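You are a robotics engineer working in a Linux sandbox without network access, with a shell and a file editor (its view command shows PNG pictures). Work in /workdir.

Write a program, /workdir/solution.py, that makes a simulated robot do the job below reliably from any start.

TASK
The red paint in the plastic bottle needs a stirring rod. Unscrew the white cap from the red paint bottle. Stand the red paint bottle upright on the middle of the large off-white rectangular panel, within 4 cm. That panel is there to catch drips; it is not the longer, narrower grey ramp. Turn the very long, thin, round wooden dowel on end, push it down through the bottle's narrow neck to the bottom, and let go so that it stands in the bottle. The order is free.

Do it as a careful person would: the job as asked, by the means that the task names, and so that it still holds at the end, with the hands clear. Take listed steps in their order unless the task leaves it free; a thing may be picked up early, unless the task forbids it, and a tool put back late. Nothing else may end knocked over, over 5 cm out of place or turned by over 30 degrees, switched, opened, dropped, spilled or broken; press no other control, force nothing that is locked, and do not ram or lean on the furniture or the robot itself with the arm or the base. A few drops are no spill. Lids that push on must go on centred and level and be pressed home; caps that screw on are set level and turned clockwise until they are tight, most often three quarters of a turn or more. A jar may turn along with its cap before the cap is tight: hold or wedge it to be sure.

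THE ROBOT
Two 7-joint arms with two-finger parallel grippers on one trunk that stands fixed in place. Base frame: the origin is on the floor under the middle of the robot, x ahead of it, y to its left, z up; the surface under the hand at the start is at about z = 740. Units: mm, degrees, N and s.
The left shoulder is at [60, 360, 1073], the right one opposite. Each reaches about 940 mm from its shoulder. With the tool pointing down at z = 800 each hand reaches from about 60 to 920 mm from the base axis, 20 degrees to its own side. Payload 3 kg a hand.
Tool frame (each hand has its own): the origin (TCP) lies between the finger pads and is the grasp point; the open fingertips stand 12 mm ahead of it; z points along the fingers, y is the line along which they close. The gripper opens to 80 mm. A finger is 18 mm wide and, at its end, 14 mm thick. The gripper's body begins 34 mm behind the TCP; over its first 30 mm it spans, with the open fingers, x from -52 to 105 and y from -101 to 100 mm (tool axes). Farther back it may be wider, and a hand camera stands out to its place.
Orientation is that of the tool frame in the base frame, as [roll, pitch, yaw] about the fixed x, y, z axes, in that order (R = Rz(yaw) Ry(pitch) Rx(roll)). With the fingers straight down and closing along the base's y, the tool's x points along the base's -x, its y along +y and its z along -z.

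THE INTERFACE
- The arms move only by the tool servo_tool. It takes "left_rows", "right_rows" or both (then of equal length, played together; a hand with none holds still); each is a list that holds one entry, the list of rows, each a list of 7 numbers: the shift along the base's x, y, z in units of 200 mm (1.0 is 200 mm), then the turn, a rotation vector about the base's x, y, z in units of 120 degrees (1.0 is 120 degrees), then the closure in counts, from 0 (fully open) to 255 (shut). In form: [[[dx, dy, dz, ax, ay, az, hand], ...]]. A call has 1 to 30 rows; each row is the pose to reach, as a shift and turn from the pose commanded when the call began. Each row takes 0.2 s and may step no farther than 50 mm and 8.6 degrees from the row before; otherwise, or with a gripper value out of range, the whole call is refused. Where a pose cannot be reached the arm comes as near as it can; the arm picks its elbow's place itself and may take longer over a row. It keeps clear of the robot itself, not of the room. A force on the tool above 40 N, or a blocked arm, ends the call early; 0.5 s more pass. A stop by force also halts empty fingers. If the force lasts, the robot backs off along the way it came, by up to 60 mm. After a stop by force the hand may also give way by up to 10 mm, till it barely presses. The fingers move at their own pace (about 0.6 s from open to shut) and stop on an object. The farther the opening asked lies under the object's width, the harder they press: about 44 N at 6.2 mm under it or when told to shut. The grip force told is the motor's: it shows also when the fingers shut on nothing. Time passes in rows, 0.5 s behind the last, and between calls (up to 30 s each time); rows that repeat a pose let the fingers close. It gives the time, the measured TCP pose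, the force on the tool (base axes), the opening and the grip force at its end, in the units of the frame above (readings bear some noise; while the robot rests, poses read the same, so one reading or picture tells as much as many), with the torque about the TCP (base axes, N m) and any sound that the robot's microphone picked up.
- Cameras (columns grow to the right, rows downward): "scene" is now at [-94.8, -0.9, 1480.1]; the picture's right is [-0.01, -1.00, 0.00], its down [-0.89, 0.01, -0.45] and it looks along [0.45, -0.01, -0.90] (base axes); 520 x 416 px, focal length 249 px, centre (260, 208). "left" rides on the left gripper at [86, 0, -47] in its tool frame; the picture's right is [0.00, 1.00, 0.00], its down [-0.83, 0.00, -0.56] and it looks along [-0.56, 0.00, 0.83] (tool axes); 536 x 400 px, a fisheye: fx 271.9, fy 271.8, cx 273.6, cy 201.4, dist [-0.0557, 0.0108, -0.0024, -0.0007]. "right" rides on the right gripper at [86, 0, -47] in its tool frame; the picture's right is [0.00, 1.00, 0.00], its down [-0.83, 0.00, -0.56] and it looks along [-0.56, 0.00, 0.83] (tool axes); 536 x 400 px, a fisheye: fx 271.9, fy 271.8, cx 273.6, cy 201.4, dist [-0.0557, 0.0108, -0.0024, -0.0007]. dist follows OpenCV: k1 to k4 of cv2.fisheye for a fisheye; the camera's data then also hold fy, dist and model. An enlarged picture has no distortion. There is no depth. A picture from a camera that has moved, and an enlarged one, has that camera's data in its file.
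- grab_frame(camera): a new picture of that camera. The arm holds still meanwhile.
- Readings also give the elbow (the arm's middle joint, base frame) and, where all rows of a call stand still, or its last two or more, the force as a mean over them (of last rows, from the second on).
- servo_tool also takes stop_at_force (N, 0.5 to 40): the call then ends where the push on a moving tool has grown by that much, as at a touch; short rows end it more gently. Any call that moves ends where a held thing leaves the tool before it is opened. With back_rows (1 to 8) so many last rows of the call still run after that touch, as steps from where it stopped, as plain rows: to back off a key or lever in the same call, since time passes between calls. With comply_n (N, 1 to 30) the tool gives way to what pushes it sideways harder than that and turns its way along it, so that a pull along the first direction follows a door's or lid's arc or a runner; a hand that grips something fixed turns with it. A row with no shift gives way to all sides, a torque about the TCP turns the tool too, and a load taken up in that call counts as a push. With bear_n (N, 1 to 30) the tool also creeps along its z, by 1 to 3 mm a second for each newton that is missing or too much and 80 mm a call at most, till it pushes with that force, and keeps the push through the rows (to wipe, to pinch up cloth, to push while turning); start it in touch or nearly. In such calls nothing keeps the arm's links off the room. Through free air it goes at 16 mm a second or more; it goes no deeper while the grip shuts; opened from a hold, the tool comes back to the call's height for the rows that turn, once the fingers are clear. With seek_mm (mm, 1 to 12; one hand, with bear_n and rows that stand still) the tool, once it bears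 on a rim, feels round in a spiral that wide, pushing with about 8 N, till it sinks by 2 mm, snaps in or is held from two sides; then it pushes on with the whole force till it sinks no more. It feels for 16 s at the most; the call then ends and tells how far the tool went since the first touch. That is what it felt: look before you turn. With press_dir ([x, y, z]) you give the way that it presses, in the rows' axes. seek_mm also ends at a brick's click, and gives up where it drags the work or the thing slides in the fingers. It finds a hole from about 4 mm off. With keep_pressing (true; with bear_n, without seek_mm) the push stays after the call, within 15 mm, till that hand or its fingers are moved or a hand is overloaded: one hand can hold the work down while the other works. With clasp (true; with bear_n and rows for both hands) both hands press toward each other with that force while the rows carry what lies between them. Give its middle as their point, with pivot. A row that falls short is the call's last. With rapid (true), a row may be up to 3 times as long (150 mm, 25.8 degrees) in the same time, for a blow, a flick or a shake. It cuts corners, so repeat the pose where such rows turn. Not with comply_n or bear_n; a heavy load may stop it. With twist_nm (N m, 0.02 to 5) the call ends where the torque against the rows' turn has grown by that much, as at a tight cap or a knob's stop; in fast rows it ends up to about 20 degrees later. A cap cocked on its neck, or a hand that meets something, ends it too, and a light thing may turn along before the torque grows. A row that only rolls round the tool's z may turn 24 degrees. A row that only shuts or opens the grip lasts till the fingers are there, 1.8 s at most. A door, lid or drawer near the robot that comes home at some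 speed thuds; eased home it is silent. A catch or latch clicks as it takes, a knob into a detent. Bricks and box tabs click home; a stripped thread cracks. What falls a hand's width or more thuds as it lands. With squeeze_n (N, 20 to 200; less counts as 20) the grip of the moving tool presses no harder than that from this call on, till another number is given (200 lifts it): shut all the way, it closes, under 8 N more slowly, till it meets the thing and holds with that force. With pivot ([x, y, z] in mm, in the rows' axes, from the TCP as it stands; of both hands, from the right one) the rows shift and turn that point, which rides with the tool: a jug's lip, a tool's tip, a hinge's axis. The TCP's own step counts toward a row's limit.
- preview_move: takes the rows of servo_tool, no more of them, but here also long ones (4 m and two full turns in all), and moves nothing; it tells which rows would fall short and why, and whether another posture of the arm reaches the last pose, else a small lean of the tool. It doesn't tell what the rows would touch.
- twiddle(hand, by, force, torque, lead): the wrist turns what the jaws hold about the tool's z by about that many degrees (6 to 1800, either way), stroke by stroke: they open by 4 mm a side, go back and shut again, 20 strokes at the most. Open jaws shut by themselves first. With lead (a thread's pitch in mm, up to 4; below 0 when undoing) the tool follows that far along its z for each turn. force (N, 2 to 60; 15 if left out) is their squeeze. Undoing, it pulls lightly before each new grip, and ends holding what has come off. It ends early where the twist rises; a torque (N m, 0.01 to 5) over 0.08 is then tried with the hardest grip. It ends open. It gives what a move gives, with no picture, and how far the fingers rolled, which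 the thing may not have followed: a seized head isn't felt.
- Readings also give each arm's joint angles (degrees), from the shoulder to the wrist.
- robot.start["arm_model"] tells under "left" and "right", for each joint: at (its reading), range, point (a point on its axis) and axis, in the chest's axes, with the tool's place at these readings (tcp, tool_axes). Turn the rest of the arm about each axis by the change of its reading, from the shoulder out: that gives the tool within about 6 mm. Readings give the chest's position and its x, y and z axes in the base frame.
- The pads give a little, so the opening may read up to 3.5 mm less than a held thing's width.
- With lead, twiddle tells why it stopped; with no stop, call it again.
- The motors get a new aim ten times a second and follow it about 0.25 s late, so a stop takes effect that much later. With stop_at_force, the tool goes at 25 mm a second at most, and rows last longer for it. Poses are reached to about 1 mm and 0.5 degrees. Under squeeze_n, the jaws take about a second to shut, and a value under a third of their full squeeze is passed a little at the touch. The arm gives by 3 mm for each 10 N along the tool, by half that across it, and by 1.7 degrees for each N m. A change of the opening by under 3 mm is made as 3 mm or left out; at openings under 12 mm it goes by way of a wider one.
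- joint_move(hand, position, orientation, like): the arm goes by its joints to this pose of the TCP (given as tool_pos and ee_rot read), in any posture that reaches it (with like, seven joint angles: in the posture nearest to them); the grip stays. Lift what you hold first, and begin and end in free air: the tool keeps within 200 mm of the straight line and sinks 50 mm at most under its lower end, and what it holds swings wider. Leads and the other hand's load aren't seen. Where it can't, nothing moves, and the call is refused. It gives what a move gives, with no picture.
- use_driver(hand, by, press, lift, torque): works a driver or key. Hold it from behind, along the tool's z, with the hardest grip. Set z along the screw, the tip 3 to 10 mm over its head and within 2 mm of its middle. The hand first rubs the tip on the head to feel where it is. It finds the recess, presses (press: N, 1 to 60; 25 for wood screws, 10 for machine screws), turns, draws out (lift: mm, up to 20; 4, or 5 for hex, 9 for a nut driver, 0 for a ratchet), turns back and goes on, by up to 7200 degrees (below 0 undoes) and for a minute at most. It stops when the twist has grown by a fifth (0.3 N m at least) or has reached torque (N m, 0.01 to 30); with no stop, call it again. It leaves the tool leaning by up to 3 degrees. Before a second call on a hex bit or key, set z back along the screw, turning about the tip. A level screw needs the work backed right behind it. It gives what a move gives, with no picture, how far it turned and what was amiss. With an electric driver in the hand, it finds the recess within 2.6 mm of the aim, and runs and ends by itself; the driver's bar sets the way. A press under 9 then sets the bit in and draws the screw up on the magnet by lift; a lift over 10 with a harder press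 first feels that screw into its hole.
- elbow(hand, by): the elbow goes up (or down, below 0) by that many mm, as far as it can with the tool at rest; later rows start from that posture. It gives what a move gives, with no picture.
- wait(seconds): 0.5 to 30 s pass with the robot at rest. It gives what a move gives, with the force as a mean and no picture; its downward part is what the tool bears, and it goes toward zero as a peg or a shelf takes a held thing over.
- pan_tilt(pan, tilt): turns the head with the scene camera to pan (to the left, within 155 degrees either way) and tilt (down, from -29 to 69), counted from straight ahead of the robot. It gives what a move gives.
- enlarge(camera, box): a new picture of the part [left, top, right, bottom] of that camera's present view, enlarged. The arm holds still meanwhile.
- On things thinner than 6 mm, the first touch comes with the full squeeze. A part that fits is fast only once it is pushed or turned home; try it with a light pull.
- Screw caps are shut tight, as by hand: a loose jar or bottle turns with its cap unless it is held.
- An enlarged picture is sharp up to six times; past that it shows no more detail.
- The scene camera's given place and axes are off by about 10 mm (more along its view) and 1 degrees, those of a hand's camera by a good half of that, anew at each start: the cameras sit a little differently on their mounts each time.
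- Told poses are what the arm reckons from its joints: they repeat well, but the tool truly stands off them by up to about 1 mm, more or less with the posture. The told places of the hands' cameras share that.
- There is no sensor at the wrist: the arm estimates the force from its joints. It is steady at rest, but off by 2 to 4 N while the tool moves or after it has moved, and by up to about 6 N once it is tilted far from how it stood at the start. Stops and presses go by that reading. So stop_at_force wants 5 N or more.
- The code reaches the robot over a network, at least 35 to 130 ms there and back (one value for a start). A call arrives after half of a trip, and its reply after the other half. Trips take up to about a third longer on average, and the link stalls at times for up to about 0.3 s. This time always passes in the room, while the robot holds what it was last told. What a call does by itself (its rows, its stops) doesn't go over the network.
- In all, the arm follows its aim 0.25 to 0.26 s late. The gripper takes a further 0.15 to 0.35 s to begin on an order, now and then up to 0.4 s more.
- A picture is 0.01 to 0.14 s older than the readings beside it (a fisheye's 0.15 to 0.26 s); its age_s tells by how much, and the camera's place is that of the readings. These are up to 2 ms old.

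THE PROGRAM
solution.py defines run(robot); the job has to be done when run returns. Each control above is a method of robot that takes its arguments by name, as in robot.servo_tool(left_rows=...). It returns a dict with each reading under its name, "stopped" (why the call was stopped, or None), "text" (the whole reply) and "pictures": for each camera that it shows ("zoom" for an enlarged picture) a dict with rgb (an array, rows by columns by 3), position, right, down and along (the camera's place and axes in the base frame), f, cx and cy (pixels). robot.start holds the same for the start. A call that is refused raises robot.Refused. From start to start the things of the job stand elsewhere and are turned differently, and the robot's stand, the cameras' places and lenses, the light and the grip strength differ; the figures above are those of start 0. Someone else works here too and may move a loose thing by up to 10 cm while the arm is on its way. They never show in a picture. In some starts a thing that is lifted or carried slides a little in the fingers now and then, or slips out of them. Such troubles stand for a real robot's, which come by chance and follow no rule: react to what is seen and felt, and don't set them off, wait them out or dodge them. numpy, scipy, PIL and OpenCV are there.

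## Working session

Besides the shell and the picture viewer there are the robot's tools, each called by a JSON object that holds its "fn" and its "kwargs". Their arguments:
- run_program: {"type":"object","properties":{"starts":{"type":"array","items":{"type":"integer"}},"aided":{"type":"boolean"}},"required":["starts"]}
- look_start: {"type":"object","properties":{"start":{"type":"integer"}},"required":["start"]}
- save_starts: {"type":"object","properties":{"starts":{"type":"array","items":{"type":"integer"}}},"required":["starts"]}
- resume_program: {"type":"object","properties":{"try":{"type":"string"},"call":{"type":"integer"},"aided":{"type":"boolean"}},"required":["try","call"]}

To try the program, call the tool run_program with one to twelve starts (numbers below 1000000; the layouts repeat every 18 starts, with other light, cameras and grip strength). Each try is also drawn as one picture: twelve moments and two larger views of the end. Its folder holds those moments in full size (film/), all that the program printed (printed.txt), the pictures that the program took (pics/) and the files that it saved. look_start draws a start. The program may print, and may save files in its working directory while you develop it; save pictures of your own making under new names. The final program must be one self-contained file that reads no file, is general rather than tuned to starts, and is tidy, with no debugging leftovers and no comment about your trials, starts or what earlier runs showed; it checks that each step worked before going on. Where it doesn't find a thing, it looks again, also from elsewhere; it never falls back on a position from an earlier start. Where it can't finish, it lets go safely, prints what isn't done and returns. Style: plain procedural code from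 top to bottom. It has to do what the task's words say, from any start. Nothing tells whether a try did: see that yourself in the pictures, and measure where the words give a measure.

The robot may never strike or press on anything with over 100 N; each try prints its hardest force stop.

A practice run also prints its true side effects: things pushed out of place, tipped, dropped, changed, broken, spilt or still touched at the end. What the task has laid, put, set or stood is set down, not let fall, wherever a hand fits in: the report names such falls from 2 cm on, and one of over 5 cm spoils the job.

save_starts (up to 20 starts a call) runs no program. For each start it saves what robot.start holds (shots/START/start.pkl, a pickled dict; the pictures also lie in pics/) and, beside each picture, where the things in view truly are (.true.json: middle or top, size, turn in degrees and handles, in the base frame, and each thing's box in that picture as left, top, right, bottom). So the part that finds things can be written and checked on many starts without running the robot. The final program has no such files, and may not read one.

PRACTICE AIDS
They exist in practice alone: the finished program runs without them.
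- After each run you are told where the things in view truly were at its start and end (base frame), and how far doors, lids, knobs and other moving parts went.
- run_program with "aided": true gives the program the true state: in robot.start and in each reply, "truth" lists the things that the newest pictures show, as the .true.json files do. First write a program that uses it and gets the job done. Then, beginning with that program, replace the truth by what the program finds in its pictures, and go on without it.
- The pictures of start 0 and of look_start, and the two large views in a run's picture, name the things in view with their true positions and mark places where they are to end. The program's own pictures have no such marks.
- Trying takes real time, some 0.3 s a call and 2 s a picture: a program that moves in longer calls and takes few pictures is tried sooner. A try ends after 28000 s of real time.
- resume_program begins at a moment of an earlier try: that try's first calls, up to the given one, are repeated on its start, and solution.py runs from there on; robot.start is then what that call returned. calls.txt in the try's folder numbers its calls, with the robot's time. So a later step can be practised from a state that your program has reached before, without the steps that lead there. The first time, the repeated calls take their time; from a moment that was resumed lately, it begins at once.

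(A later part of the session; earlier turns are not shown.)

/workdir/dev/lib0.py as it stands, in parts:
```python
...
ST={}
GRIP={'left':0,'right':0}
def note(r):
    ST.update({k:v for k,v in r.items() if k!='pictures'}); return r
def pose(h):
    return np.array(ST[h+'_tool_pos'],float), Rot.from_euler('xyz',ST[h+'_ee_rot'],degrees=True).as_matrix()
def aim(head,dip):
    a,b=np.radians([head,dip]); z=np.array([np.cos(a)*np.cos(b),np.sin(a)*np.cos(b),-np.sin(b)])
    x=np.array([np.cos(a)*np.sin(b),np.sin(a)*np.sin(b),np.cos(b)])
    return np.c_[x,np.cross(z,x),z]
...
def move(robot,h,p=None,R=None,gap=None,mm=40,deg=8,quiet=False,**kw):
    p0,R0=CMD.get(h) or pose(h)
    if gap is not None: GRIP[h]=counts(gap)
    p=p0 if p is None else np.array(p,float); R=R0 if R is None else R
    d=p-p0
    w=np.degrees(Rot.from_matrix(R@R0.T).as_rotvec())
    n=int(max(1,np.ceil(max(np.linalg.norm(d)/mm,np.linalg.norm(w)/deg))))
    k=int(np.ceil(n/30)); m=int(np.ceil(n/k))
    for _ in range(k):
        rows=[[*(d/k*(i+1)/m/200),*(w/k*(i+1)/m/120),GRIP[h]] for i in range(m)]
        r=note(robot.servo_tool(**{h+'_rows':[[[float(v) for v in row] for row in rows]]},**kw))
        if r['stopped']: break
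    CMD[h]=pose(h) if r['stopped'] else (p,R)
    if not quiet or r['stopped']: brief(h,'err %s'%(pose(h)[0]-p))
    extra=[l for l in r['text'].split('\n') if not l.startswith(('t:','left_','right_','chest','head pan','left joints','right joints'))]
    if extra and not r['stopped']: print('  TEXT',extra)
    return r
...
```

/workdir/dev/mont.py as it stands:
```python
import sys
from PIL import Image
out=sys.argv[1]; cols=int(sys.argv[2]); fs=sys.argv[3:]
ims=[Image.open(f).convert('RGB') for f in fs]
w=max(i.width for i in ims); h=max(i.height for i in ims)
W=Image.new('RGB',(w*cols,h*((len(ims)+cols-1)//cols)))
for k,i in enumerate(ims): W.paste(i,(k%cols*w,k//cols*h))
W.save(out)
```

View /tmp/m.png

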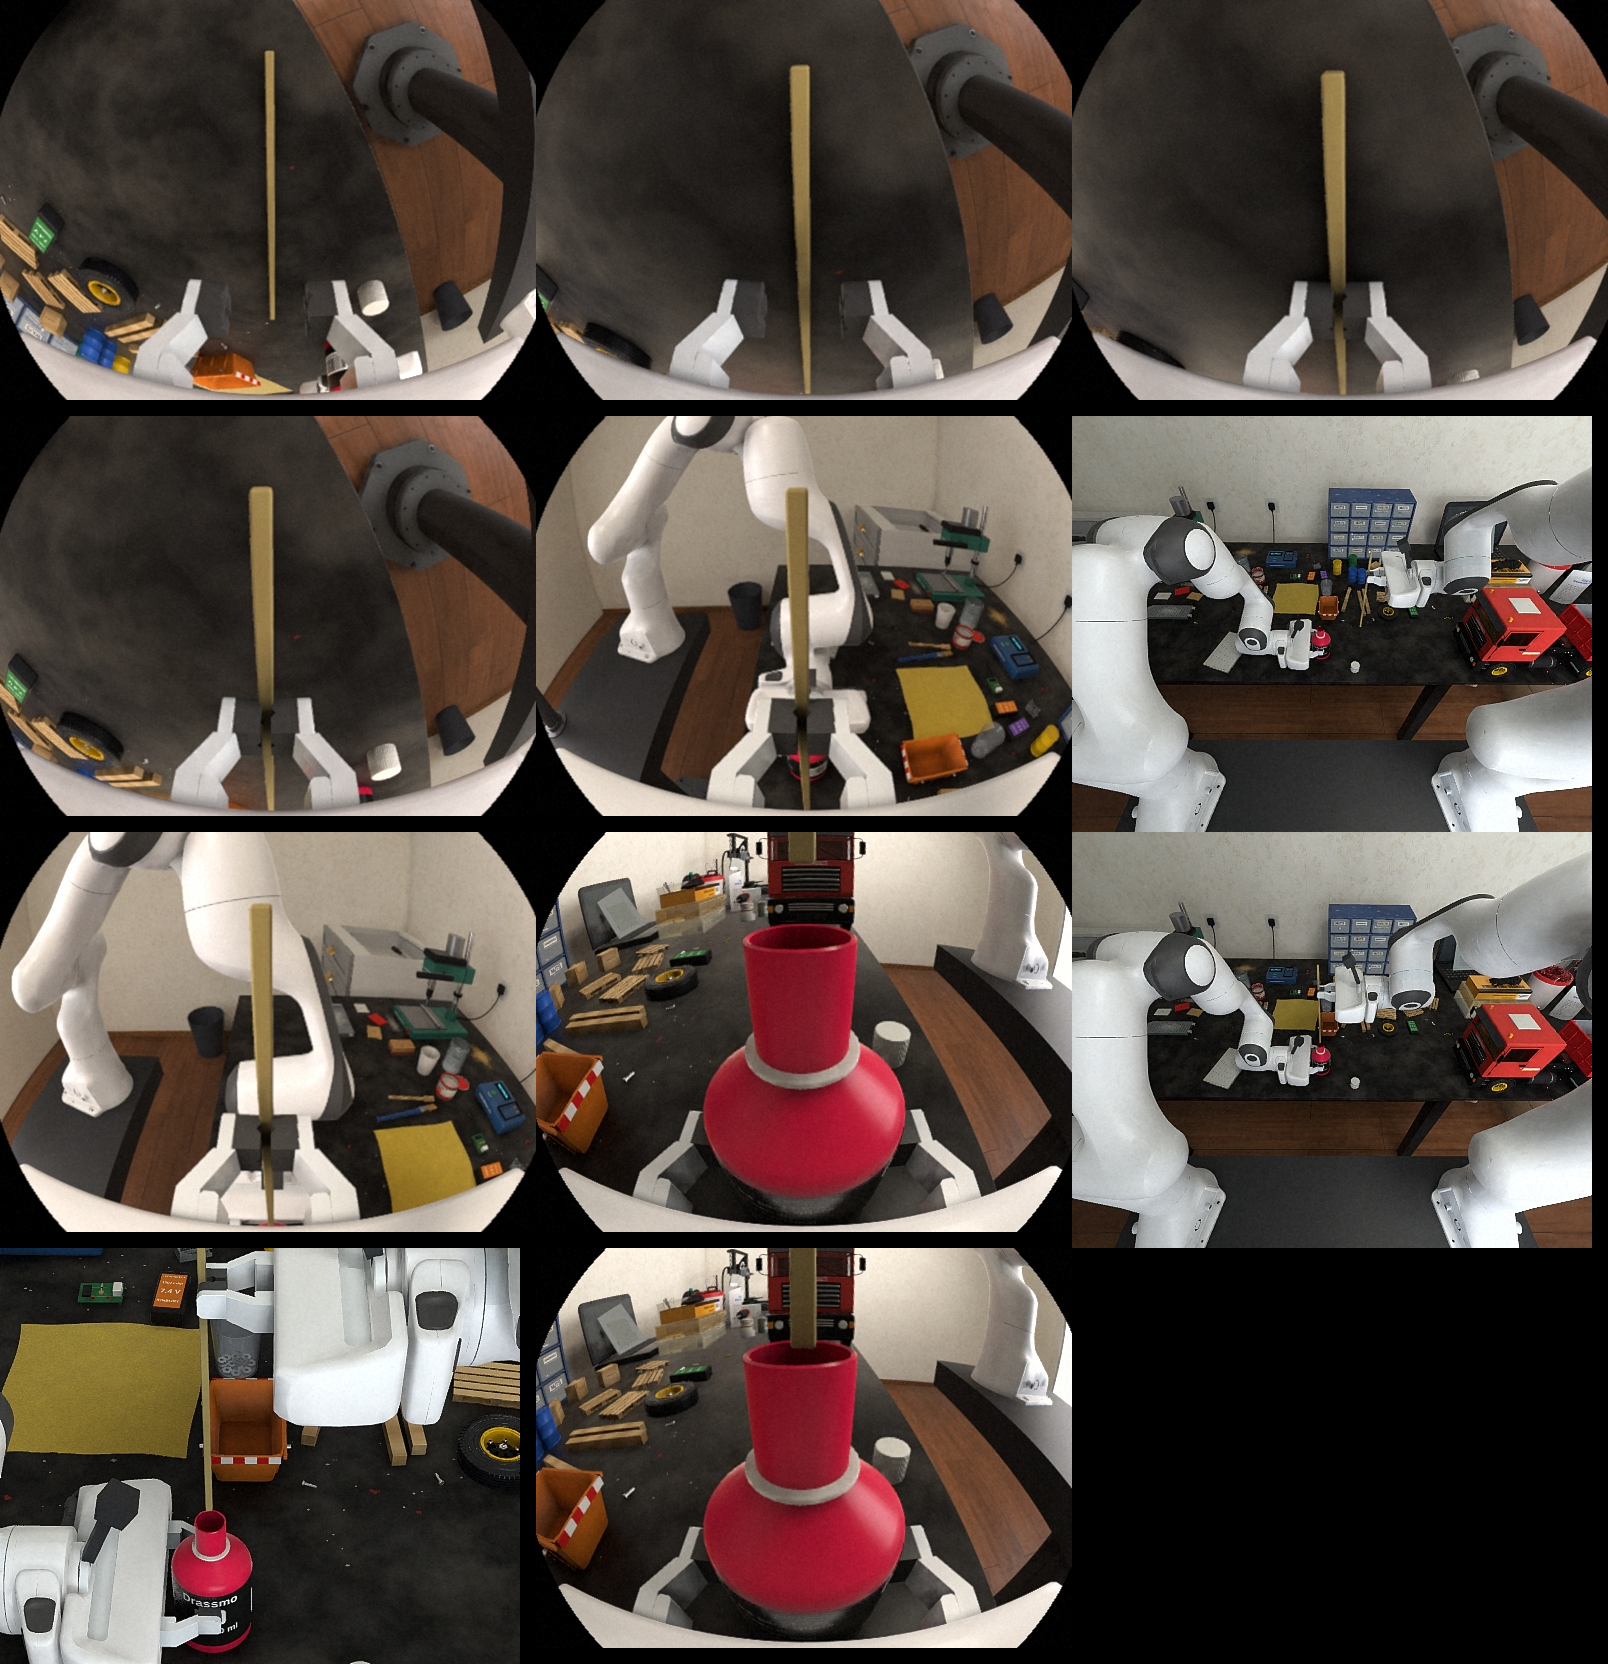

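```bash
cd /workdir/dev; cat > e1.py <<'EOF'
def run(robot):
    note(robot.start)
    GRIP['left']=GRIP['right']=255
    W=np.array([470,30.])
    def tr(c='scene'):
        r=robot.grab_frame(camera=c)
        print('   ',[ (t['name'][:4],t['centre'],t['yaw'],t['tilt']) for t in r['truth'] if t['name'] in('lid','red paint bottle','wooden dowel')])
    move(robot,'right',[470,20.5,1050],mm=3,stop_at_force=5)
    move(robot,'right',[470,20.5,960],mm=8,stop_at_force=6)
    tr('left')
    move(robot,'right',[470,20.5,932],mm=2,stop_at_force=5)
    tr('left')
    robot.enlarge(camera='scene',box=[200,170,320,266])
    move(robot,'right',gap=12)
    tr('left')
    move(robot,'right',gap=80)
    move(robot,'right',[470,-100,960],mm=20)
    tr('left');tr('right')
    move(robot,'left',[470,34,818],mm=6)
    move(robot,'left',[472,375,818],mm=18)
    tr('left')
    move(robot,'left',[472,375,798],mm=2,stop_at_force=5)
    move(robot,'left',gap=80)
    tr('left')
    move(robot,'left',[472,450,815],mm=15)
    move(robot,'left',[472,480,900],mm=25)
    tr('left');tr()
EOF
cat lib0.py e1.py > ../solution.py
```

```text
(no output)
```

{"fn": "resume_program", "kwargs": {"try": "runs/008_start0", "call": 70, "aided": true}}

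```text
start 0: the program ran to its end; ended at 108 s after 22 calls; force stops 0; side effects: none; picture: runs/009_start0/film.png
truly, at the start (base frame, mm): red paint bottle middle [396.0, 56.0, 806.0], turned -92.0 degrees; spare floor panel middle [472.0, 371.0, 744.0], turned -19.0 degrees; wooden dowel middle [450.0, -222.0, 742.0], turned -30.0 degrees; lid middle [396.0, 56.0, 862.0], turned -92.0 degrees; spare wheel middle [670.0, -245.0, 751.0], turned -90.0 degrees; model skip middle [680.0, 5.0, 763.0], turned 0.0 degrees; model timber middle [735.0, -138.0, 747.0], turned -85.0 degrees; model timber middle [750.0, -160.0, 747.0], turned -86.0 degrees
truly, at the end (base frame, mm): red paint bottle middle [435.0, 304.0, 809.0], turned -153.0 degrees; spare floor panel middle [478.0, 416.0, 744.0], turned -15.0 degrees; wooden dowel middle [430.0, 284.0, 887.0], turned 47.0 degrees; lid middle [400.0, -89.0, 754.0], turned 153.0 degrees; stray screw middle [632.0, -57.0, 742.0], turned -106.0 degrees; model skip middle [680.0, 5.0, 763.0], turned 0.0 degrees; loading ramp middle [670.0, 677.0, 746.0], turned -90.0 degrees; spare wheel middle [670.0, -245.0, 751.0], turned -90.0 degrees; model timber middle [735.0, -138.0, 747.0], turned -85.0 degrees; model timber middle [750.0, -160.0, 747.0], turned -86.0 degrees; model timber middle [760.0, -75.0, 747.0], turned -104.0 degrees; plywood bracket blank middle [775.0, 605.0, 742.0], turned -103.0 degrees; paint brush middle [764.0, 291.0, 745.0], turned 5.0 degrees; green battery middle [680.0, -350.0, 750.0], turned -86.0 degrees; sanding block middle [830.0, 515.0, 753.0], turned -2.0 degrees; paint stirrer middle [791.0, 334.0, 744.0], turned -10.0 degrees
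truly, parts that move: near cab door turns from 0 (shut) to 80 (open) degrees: 0 at the start, 0 to 0 on the way, 0 at the end; far cab door turns from 0 (shut) to 80 (open) degrees: 0 at the start, 0 to 0 on the way, 0 at the end; truck front wheels turns from 0 (shut) to 360 (open) degrees: -0 at the start, -0 to -0 on the way, -0 at the end
.0], 180.0, 1), ('lid', [400.0, -89.0, 754.0], 153.0, 0)]
err [ 0.7 -0.4 13.6] t 90.3 r [470.7, 20.1, 945.6] F [1.1, -1.7, -0.7] gap 3.6 q 6 20 18 136 110 74 20 stopped in row 10 (right hand): the force on the tool changed by as much as was asked; the commanded pose now lies on the row's line, as far along as the tool got
    [('red ', [470.0, 30.0, 807.0], -92.0, 0), ('wood', [470.0, 31.0, 884.0], 180.0, 1), ('lid', [400.0, -89.0, 754.0], 153.0, 0)]
err [ 0.1 -0.1  0. ] t 92.2 r [470.8, 20.0, 945.6] F [1.2, -1.7, -1.7] gap 11.8 q 6 20 18 136 110 74 20 
    [('red ', [470.0, 30.0, 807.0], -92.0, 0), ('wood', [470.0, 36.0, 884.0], 179.0, 2), ('lid', [400.0, -89.0, 754.0], 153.0, 0)]
err [0.1 0.  0. ] t 93.9 r [470.8, 20.1, 945.6] F [1.2, -1.5, -1.7] gap 79.8 q 6 20 18 136 110 74 20 
err [ 0.   0.5 -0.3] t 95.9 r [470.0, -99.5, 959.7] F [3.0, 0.3, -0.9] gap 79.8 q -2 13 11 143 96 84 22 
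    [('red ', [470.0, 30.0, 807.0], -92.0, 0), ('wood', [471.0, 36.0, 884.0], 179.0, 2), ('lid', [400.0, -89.0, 754.0], 153.0, 0)]
    [('red ', [470.0, 30.0, 807.0], -92.0, 0), ('wood', [470.0, 36.0, 884.0], 179.0, 2), ('lid', [400.0, -89.0, 754.0], 153.0, 0)]
err [-0.3  0.3 -0.2] t 97.4 l [469.7, 34.3, 817.8] F [0.9, 3.2, -7.9] gap 63.0 q 5 39 11 130 102 80 8 
err [-0.3  0.   0.3] t 101.8 l [471.7, 375.0, 818.3] F [1.7, 2.3, -5.1] gap 55.4 q -18 42 -11 123 65 102 10 
    [('red ', [472.0, 344.0, 810.0], -90.0, 16), ('wood', [473.0, 372.0, 883.0], 174.0, 20), ('lid', [400.0, -89.0, 754.0], 153.0, 0)]
err [-0.2 -0.3 20.4] t 103.0 l [471.8, 374.7, 818.4] F [2.3, 3.1, -5.1] gap 55.4 q -18 42 -11 123 65 102 10 stopped in row 2 (left hand): the force on the tool changed by as much as was asked; the commanded pose now lies on the row's line, as far along as the tool got
err [0. 0. 0.] t 104.1 l [471.8, 374.7, 818.4] F [2.4, 3.3, -5.1] gap 79.5 q -18 42 -11 123 65 102 10 
    [('red ', [451.0, 335.0, 810.0], 152.0, 9), ('wood', [437.0, 339.0, 889.0], 51.0, 19), ('lid', [400.0, -89.0, 754.0], 153.0, 0)]
err [ 0.1  0.4 -0.7] t 106.0 l [472.1, 450.4, 814.3] F [1.6, 3.3, -4.4] gap 79.5 q -23 47 -13 114 60 108 12 
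err [-0.2  0.1 -0.5] t 107.4 l [471.8, 480.1, 899.5] F [2.1, 3.3, -4.8] gap 79.5 q -25 36 -16 116 57 113 18 
    [('red ', [433.0, 309.0, 809.0], -104.0, 6), ('wood', [432.0, 324.0, 888.0], -31.0, 17), ('lid', [400.0, -89.0, 754.0], 153.0, 0)]
    [('red ', [439.0, 304.0, 809.0], -138.0, 8), ('wood', [452.0, 292.0, 887.0], -19.0, 19), ('lid', [400.0, -89.0, 754.0], 153.0, 0)]
```

```bash
cd /workdir; d=$(ls -d runs/* | tail -1); head -8 $d/printed.txt; tail -3 $d/calls.txt;  python3 dev/mont.py /tmp/m.png 3 $(ls $d/pics/*.png | grep -v 000_ | tail -9)
```

```text
err [0.3 0.5 0.6] t 83.5 r [470.3, 21.0, 1050.6] F [0.7, -0.5, 0.0] gap 3.6 q 6 4 19 139 110 73 33 
err [ 0.5 -0.6  0.2] t 87.7 r [470.5, 19.9, 960.2] F [1.4, 0.7, -0.5] gap 3.6 q 6 18 18 136 110 74 21 
    [('red ', [470.0, 30.0, 807.0], -92.0, 0), ('wood', [471.0, 31.0, 899.0], 180.0, 1), ('lid', [400.0, -89.0, 754.0], 153.0, 0)]
err [ 0.7 -0.4 13.6] t 90.3 r [470.7, 20.1, 945.6] F [1.1, -1.7, -0.7] gap 3.6 q 6 20 18 136 110 74 20 stopped in row 10 (right hand): the force on the tool changed by as much as was asked; the commanded pose now lies on the row's line, as far along as the tool got
    [('red ', [470.0, 30.0, 807.0], -92.0, 0), ('wood', [470.0, 31.0, 884.0], 180.0, 1), ('lid', [400.0, -89.0, 754.0], 153.0, 0)]
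err [ 0.1 -0.1  0. ] t 92.2 r [470.8, 20.0, 945.6] F [1.2, -1.7, -1.7] gap 11.8 q 6 20 18 136 110 74 20 
    [('red ', [470.0, 30.0, 807.0], -92.0, 0), ('wood', [470.0, 36.0, 884.0], 179.0, 2), ('lid', [400.0, -89.0, 754.0], 153.0, 0)]
err [0.1 0.  0. ] t 93.9 r [470.8, 20.1, 945.6] F [1.2, -1.5, -1.7] gap 79.8 q 6 20 18 136 110 74 20 
90 107.4 s servo_tool
91 107.5 s grab_frame
92 107.6 s grab_frame
```

View /tmp/m.png

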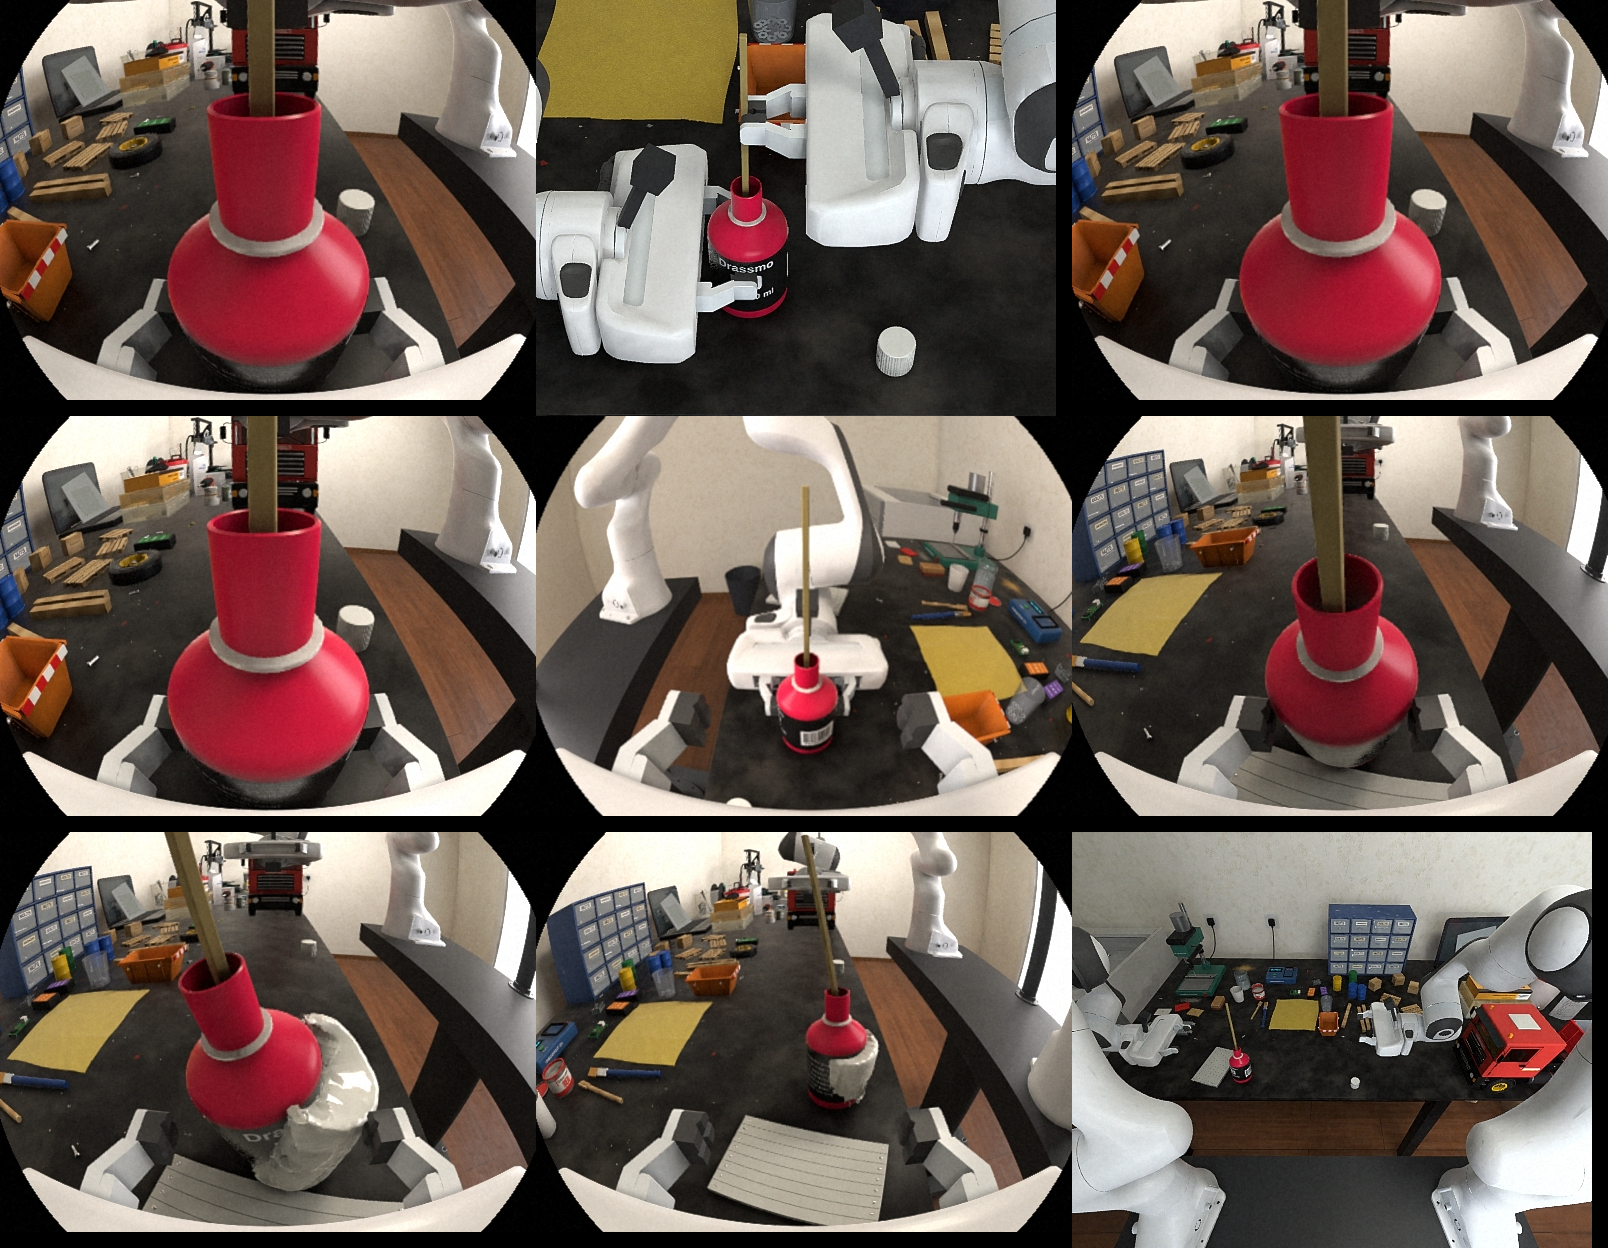

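```bash
cd /workdir; sed -n 72,92p runs/009_start0/calls.txt | tr '\n' ';'; cd dev; cat > e1.py <<'EOF'
def run(robot):
    note(robot.start)
    GRIP['left']=255
    def tr(c='scene'):
        r=robot.grab_frame(camera=c)
        print('   ',[ (t['name'][:4],t['centre'],t['yaw'],t['tilt']) for t in r['truth'] if t['name'] in('spare floor panel','red paint bottle')])
    move(robot,'left',[470,34,818],mm=6)
    tr('left')
    for y in range(84,340,50):
        move(robot,'left',[472,y,818],mm=18)
        tr('left')
EOF
cat lib0.py e1.py > ../solution.py
```

```text
72 87.7 s servo_tool;73 87.8 s grab_frame;74 90.3 s servo_tool;75 90.4 s grab_frame;76 90.5 s enlarge;77 92.2 s servo_tool;78 92.3 s grab_frame;79 93.9 s servo_tool;80 95.9 s servo_tool;81 96.0 s grab_frame;82 96.0 s grab_frame;83 97.4 s servo_tool;84 101.8 s servo_tool;85 101.9 s grab_frame;86 103.0 s servo_tool;87 104.1 s servo_tool;88 104.2 s grab_frame;89 106.0 s servo_tool;90 107.4 s servo_tool;91 107.5 s grab_frame;92 107.6 s grab_frame;
```

{"fn": "resume_program", "kwargs": {"try": "runs/009_start0", "call": 82, "aided": true}}

```text
start 0: the program ran to its end; ended at 105 s after 14 calls; force stops 0; side effects: paint red is still touched; picture: runs/010_start0/film.png
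truly, at the start (base frame, mm): red paint bottle middle [396.0, 56.0, 806.0], turned -92.0 degrees; spare floor panel middle [472.0, 371.0, 744.0], turned -19.0 degrees; wooden dowel middle [450.0, -222.0, 742.0], turned -30.0 degrees; lid middle [396.0, 56.0, 862.0], turned -92.0 degrees; spare wheel middle [670.0, -245.0, 751.0], turned -90.0 degrees; model skip middle [680.0, 5.0, 763.0], turned 0.0 degrees; model timber middle [735.0, -138.0, 747.0], turned -85.0 degrees; model timber middle [750.0, -160.0, 747.0], turned -86.0 degrees
truly, at the end (base frame, mm): red paint bottle middle [473.0, 316.0, 807.0], turned -102.0 degrees; spare floor panel middle [474.0, 400.0, 744.0], turned -15.0 degrees; wooden dowel middle [473.0, 310.0, 884.0], turned 176.0 degrees; lid middle [400.0, -89.0, 754.0], turned 153.0 degrees; stray screw middle [632.0, -57.0, 742.0], turned -106.0 degrees; model skip middle [680.0, 5.0, 763.0], turned 0.0 degrees; paint brush middle [764.0, 291.0, 745.0], turned 5.0 degrees; spare wheel middle [670.0, -245.0, 751.0], turned -90.0 degrees; paint stirrer middle [791.0, 334.0, 744.0], turned -10.0 degrees; model timber middle [735.0, -138.0, 747.0], turned -85.0 degrees; yellow duster middle [773.0, 156.0, 740.0], its own corners [[673.0, 260.0, 741.0], [667.0, 62.0, 741.0], [866.0, 56.0, 742.0], [872.0, 253.0, 741.0]], 100% lying open; model timber middle [750.0, -160.0, 747.0], turned -86.0 degrees; model timber middle [760.0, -75.0, 747.0], turned -104.0 degrees; green battery middle [680.0, -350.0, 750.0], turned -86.0 degrees; loading ramp middle [670.0, 677.0, 746.0], turned -90.0 degrees; cup of nuts middle [805.0, 15.0, 770.0], turned -90.0 degrees
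err [ 0.4  0.2 -0.3] t 97.2 l [470.4, 34.2, 817.7] F [1.0, 3.0, -8.1] gap 63.0 q 5 39 11 130 102 80 8 
    [('red ', [470.0, 30.0, 826.0], -92.0, 0), ('spar', [472.0, 371.0, 744.0], -19.0, 0)]
err [0.  0.3 1.1] t 99.0 l [472.0, 84.3, 819.1] F [1.2, 2.4, -1.5] gap 61.3 q 1 38 8 132 96 83 9 
    [('red ', [472.0, 68.0, 807.0], -102.0, 0), ('spar', [472.0, 371.0, 744.0], -19.0, 0)]
err [ 0.7 -0.3  1. ] t 100.2 l [472.7, 133.7, 819.0] F [2.5, 1.2, -1.0] gap 61.3 q -2 37 4 133 90 86 9 
    [('red ', [473.0, 117.0, 807.0], -102.0, 0), ('spar', [472.0, 371.0, 744.0], -19.0, 0)]
err [ 0.4 -0.7  1.1] t 101.5 l [472.4, 183.3, 819.1] F [1.6, 1.0, -0.9] gap 61.3 q -5 37 1 133 85 89 9 
    [('red ', [473.0, 167.0, 807.0], -102.0, 0), ('spar', [472.0, 371.0, 744.0], -19.0, 0)]
err [ 0.  -0.7  1.4] t 102.8 l [472.0, 233.3, 819.4] F [1.8, 1.2, -2.2] gap 61.3 q -9 38 -2 132 79 93 9 
    [('red ', [472.0, 217.0, 807.0], -102.0, 0), ('spar', [472.0, 371.0, 744.0], -19.0, 0)]
err [-0.2  0.1  1.3] t 104.0 l [471.8, 284.1, 819.3] F [2.2, 1.9, -1.2] gap 61.3 q -11 39 -6 129 74 96 9 
    [('red ', [472.0, 267.0, 807.0], -102.0, 0), ('spar', [472.0, 371.0, 744.0], -19.0, 0)]
err [ 0.5 -0.8  1.4] t 105.3 l [472.5, 333.2, 819.4] F [4.2, 0.9, -1.6] gap 61.3 q -15 40 -9 126 69 100 10 
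    [('red ', [473.0, 316.0, 807.0], -102.0, 0), ('spar', [474.0, 400.0, 744.0], -15.0, 0)]
```

```bash
cd /workdir/dev; cat > e1.py <<'EOF'
def run(robot):
    note(robot.start)
    GRIP['left']=255
    def tr(c='scene'):
        r=robot.grab_frame(camera=c)
        print('   ',[ (t['name'][:4],t['centre'],t['yaw'],t['tilt']) for t in r['truth'] if t['name'] in('red paint bottle',)],ST['left_grasp_force'])
    move(robot,'left',gap=80)
    move(robot,'left',[470,30,798],mm=2,stop_at_force=5)
    tr('left')
    move(robot,'left',gap=0,squeeze_n=200)
    tr('left')
    move(robot,'left',[470,30,818],mm=6)
    tr('left')
    for y in range(50,200,20):
        move(robot,'left',[470,y,818],mm=10)
        tr('left')
EOF
cat lib0.py e1.py > ../solution.py
```

```text
(no output)
```

{"fn": "resume_program", "kwargs": {"try": "runs/009_start0", "call": 82, "aided": true}}

```text
start 0: the program ran to its end; ended at 111 s after 23 calls; force stops 0; side effects: paint red is still touched; picture: runs/011_start0/film.png
truly, at the start (base frame, mm): red paint bottle middle [396.0, 56.0, 806.0], turned -92.0 degrees; spare floor panel middle [472.0, 371.0, 744.0], turned -19.0 degrees; wooden dowel middle [450.0, -222.0, 742.0], turned -30.0 degrees; lid middle [396.0, 56.0, 862.0], turned -92.0 degrees; spare wheel middle [670.0, -245.0, 751.0], turned -90.0 degrees; model skip middle [680.0, 5.0, 763.0], turned 0.0 degrees; model timber middle [735.0, -138.0, 747.0], turned -85.0 degrees; model timber middle [750.0, -160.0, 747.0], turned -86.0 degrees
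truly, at the end (base frame, mm): red paint bottle middle [470.0, 190.0, 817.0], turned -92.0 degrees; spare floor panel middle [472.0, 371.0, 744.0], turned -19.0 degrees; wooden dowel middle [470.0, 183.0, 895.0], turned 180.0 degrees; lid middle [400.0, -89.0, 754.0], turned 153.0 degrees; stray screw middle [632.0, -57.0, 742.0], turned -106.0 degrees; model skip middle [680.0, 5.0, 763.0], turned 0.0 degrees; yellow duster middle [773.0, 156.0, 740.0], its own corners [[673.0, 260.0, 741.0], [667.0, 62.0, 741.0], [866.0, 56.0, 742.0], [872.0, 253.0, 741.0]], 100% lying open; spare wheel middle [670.0, -245.0, 751.0], turned -90.0 degrees; paint brush middle [764.0, 291.0, 745.0], turned 5.0 degrees; model timber middle [735.0, -138.0, 747.0], turned -85.0 degrees; model timber middle [750.0, -160.0, 747.0], turned -86.0 degrees; model timber middle [760.0, -75.0, 747.0], turned -104.0 degrees; paint stirrer middle [791.0, 334.0, 744.0], turned -10.0 degrees; cup of nuts middle [805.0, 15.0, 770.0], turned -90.0 degrees; green battery middle [680.0, -350.0, 750.0], turned -86.0 degrees; model pallet middle [775.0, -255.0, 745.0], turned -99.0 degrees
err [0.  0.1 0. ] t 97.0 l [470.3, 34.4, 798.5] F [1.4, 2.9, -4.4] gap 80.1 q 5 42 10 128 102 80 7 
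err [ 0.4  0.  -0.6] t 98.2 l [470.4, 30.0, 797.4] F [1.6, 3.2, -3.2] gap 80.1 q 5 43 10 128 102 80 7 
    [('red ', [470.0, 30.0, 806.0], -92.0, 0)] 0.0
err [ 0.5  0.  -0.4] t 100.0 l [470.5, 30.0, 797.6] F [1.8, 3.2, -3.3] gap 63.3 q 5 43 10 128 102 80 7 
    [('red ', [470.0, 30.0, 806.0], -92.0, 0)] 43.6
err [ 0.1 -0.2  0.1] t 101.9 l [470.1, 29.8, 818.1] F [1.6, 3.8, -7.6] gap 63.3 q 5 39 11 130 103 80 9 
    [('red ', [470.0, 30.0, 817.0], -92.0, 0)] 43.5
err [0.  0.2 0. ] t 103.0 l [470.0, 50.2, 818.0] F [1.8, 2.3, -6.3] gap 63.3 q 4 38 10 131 100 81 8 
    [('red ', [470.0, 50.0, 817.0], -92.0, 0)] 43.9
err [-0.1 -0.3  0.2] t 104.0 l [469.9, 69.7, 818.2] F [1.9, 3.2, -7.3] gap 63.3 q 2 38 9 132 98 82 8 
    [('red ', [470.0, 70.0, 817.0], -92.0, 0)] 43.9
err [0.  0.  0.6] t 105.1 l [470.0, 90.0, 818.6] F [2.0, 2.2, -6.5] gap 63.3 q 1 38 7 133 96 83 8 
    [('red ', [470.0, 90.0, 817.0], -92.0, 0)] 44.2
err [-0.2  0.3  0.5] t 106.2 l [469.8, 110.3, 818.5] F [3.3, 3.1, -7.7] gap 63.3 q 0 37 6 133 94 85 8 
    [('red ', [470.0, 110.0, 817.0], -92.0, 0)] 43.4
err [-0.4  0.2  0.4] t 107.3 l [469.6, 130.2, 818.4] F [0.2, 1.8, -7.3] gap 63.3 q -1 37 5 133 91 86 8 
    [('red ', [470.0, 130.0, 817.0], -92.0, 0)] 43.9
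err [-0.1 -0.4 -0.1] t 108.3 l [469.9, 149.6, 817.9] F [1.1, 2.6, -7.4] gap 63.3 q -3 37 3 134 89 87 8 
    [('red ', [470.0, 150.0, 817.0], -92.0, 0)] 44.0
err [-0.5  0.   0.1] t 109.4 l [469.5, 170.0, 818.1] F [2.1, 2.5, -7.1] gap 63.3 q -4 37 2 134 86 88 8 
    [('red ', [470.0, 170.0, 817.0], -92.0, 0)] 44.0
err [ 0.1 -0.2 -0.1] t 110.5 l [470.1, 189.8, 817.9] F [1.1, 1.8, -6.9] gap 63.3 q -6 37 0 133 84 89 9 
    [('red ', [470.0, 190.0, 817.0], -92.0, 0)] 44.5
```

```bash
cd /workdir/dev; cat > e2.py <<'EOF'
LOG=[]
def run(robot):
    try: main(robot)
    finally: pickle.dump(LOG,open('log.pkl','wb'))
def main(robot):
    note(robot.start)
    T={}
    NAMES={'lid':'cap','red paint bottle':'bot','wooden dowel':'dow','spare floor panel':'pan'}
    def upd(r):
        for t in r.get('truth') or []:
            if t['name'] in NAMES: T[NAMES[t['name']]]=t
    upd(robot.start)
    def shot(c,tag,held=None,hand=None,box=None):
        r=robot.enlarge(camera=c,box=box) if box else robot.grab_frame(camera=c)
        old={k:np.array(v['centre']) for k,v in T.items()}
        upd(r)
        LOG.append(dict(tag=tag,cam=c,pic=r['pictures']['zoom' if box else c],truth=r['truth'],st=dict(ST)))
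        s=''
        if held:
            p,R=pose(hand); s='inhand %s tilt %s yaw %s gap %s'%(R.T@(np.array(T[held]['centre'])-p),T[held]['tilt'],T[held]['yaw'],ST[hand+'_finger_gap'])
        for k in old:
            if k!=held and not (held=='bot' and k!='pan') and np.linalg.norm(old[k]-T[k]['centre'])>4: s+=' MOVED %s %s->%s yaw %s'%(k,old[k],T[k]['centre'],T[k]['yaw'])
        if s: print(tag,ST['t'],s)
    def mv(h,*a,**k):
        r=move(robot,h,*a,quiet=True,**k)
        return r
    xy=lambda k:np.array(T[k]['centre'][:2])
    note(robot.pan_tilt(pan=0,tilt=48))
    mv('left',[400,400,1100]); mv('right',[400,-150,1100])
    shot('left','survey');shot('right','survey');shot('scene','survey');shot('scene','surveyzoom',box=[110,130,410,330])
    W=np.array([xy('dow')[0]+10,-20. if xy('pan')[1]<200 else 30.])
    def fetch(h,heads):
        for k in range(3):
            b=xy('bot')
            mv(h,[*b,1000],aim(heads[0],90)); shot(h,'cap_high')
            if np.linalg.norm(b-xy('bot'))>3: continue
            mv(h,[*b,915],aim(heads[0],90)); shot(h,'cap_a')
            mv(h,[*b,915],aim(heads[1],90),deg=20); shot(h,'cap_b')
            if np.linalg.norm(b-xy('bot'))<3: break
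        mv(h,[*b,866],mm=10); shot(h,'cap_down')
        mv(h,gap=0); shot(h,'cap_grip','bot',h)
        if np.linalg.norm(b-W)<3: return
        mv(h,[*b,891],mm=8); shot(h,'cap_lift','bot',h)
        n=int(np.ceil(np.linalg.norm(W-b)/100))
        for i in range(n):
            mv(h,[*(b+(W-b)*(i+1)/n),891],mm=15); shot(h,'cap_carry','bot',h)
        mv(h,[*W,860],mm=2,stop_at_force=6); shot(h,'cap_set','bot',h)
        mv(h,gap=60)
    if np.linalg.norm(xy('bot')-[60,-360])>750:
        fetch('left',(-135,135)); mv('left',[*W,1000]); mv('left',[400,400,1100],aim(180,90))
    else:
        fetch('right',(180,-90)); mv('right',[*W,915])
    for k in range(3):
        b=xy('bot')
        if k or np.linalg.norm(pose('right')[0][:2]-b)>30:
            mv('right',[*b,1000],aim(-90,90)); shot('right','cap_high')
        mv('right',[*b,915],aim(-90,90)); shot('right','cap_b')
        if np.linalg.norm(b-xy('bot'))<3: break
    W=b
    mv('right',[*W,869],aim(-125,90),mm=10); mv('right',gap=0)
    mv('left',[W[0],W[1]+260,1000],aim(-90,90))
    mv('left',[W[0],W[1]+140,900],aim(-90,0)); shot('left','side_far')
    mv('left',[W[0],W[1]+70,808]); shot('left','side_near')
    mv('left',[W[0],W[1],798],mm=12); mv('left',gap=0); shot('left','side_grip','bot','left')
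    z=869
    for k in range(8):
        z+=0.8
        mv('right',[*W,z],aim(-55,90),deg=12)
        z0=pose('right')[0][2]
        mv('right',[*W,z+5],mm=2.5)
        if pose('right')[0][2]-z0>3.4: break
        mv('right',[*W,z]); mv('right',gap=42); mv('right',[*W,z],aim(-125,90),deg=20); mv('right',gap=0)
    print('strokes',k+1)
    mv('right',[*W,z+38],mm=5); shot('right','lid_up','cap','right'); shot('left','neck')
    C=W+[-60,-110]
    mv('right',[*C,905],aim(-90,90),mm=25); shot('right','lid_over','cap','right')
    mv('right',[*C,780],mm=25); shot('right','lid_low','cap','right')
    mv('right',[*C,752],mm=2,stop_at_force=5)
    mv('right',gap=50); mv('right',[*C,900]); shot('right','lid_left')
    mv('right',[430,-200,1000],aim(-120,90)); shot('right','dowel_high')
    for k in range(3):
        d=xy('dow'); hd=T['dow']['yaw']-90
        if np.cos(np.radians(hd+120))<0: hd+=180
        u=np.array([np.cos(np.radians(hd)),np.sin(np.radians(hd))])
        G=d+60*u
        mv('right',[*G,860],aim(hd,90),gap=30); shot('right','dowel_above')
        if np.linalg.norm(d-xy('dow'))>3: continue
        mv('right',[*G,765],mm=25); shot('right','dowel_low')
        if np.linalg.norm(d-xy('dow'))<3: break
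        mv('right',[*G,860])
    mv('right',[*G,745],mm=2,stop_at_force=5)
    mv('right',gap=0); shot('right','dowel_grip','dow','right')
    mv('right',[*G,800],mm=15); shot('right','dowel_lift','dow','right')
    mv('right',[W[0],W[1]-230,960],aim(-180,90)); shot('right','dowel_turn','dow','right')
    mv('right',[W[0],W[1]-160,980],aim(90,80)); shot('right','dowel_turn','dow','right')
    mv('right',[W[0],W[1]-120,1090],aim(90,0)); shot('right','dowel_up','dow','right'); shot('left','dowel_up'); shot('scene','dowel_up',box=[200,130,340,270])
    mv('right',[W[0],W[1]-50,1090],aim(90,0)); shot('left','dowel_near'); shot('scene','dowel_near','dow','right',box=[200,130,340,270])
    if ST['right_finger_gap']<1.5: print('DOWEL LOST',T['dow']); return
    o=xy('dow')-pose('right')[0][:2]
    mv('right',[*(W-o),1086],mm=20); shot('left','dowel_over'); shot('scene','dowel_over','dow','right',box=[200,130,340,270])
    mv('right',[*(W-o),1050],mm=3,stop_at_force=5)
    mv('right',[*(W-o),965],mm=8,stop_at_force=6)
    mv('right',[*(W-o),925],mm=2,stop_at_force=5); shot('right','dowel_in','dow','right')
    mv('right',gap=30); mv('right',pose('right')[0]+[0,-120,15],mm=20); shot('right','dowel_free')
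    P=xy('pan')
    mv('left',[*W,828],mm=6); shot('left','carry','bot','left')
    n=int(np.ceil(np.linalg.norm(W-P)/80))
    for i in range(n):
        mv('left',[*(W+(P-W)*(i+1)/n),828],mm=15); shot('left','carry','bot','left')
    mv('left',[*P,803],mm=2,stop_at_force=6); shot('left','set','bot','left')
    mv('left',gap=80)
    mv('left',[P[0],P[1]+70,815],mm=15); mv('left',[P[0],P[1]+100,900],mm=25); shot('left','end'); shot('scene','end')
    print('END',T['bot'],T['pan']['centre'],T['dow']['centre'])
EOF
python3 - <<'EOF'
s=open('/workdir/dev/lib0.py').read()
s=s.replace("if not quiet or r['stopped']: brief","if not quiet or (r['stopped'] and 'as much as was asked' not in r['stopped']): brief")
open('/workdir/dev/lib0.py','w').write(s)
EOF
cat lib0.py e2.py > ../solution.py
```

```text
(no output)
```

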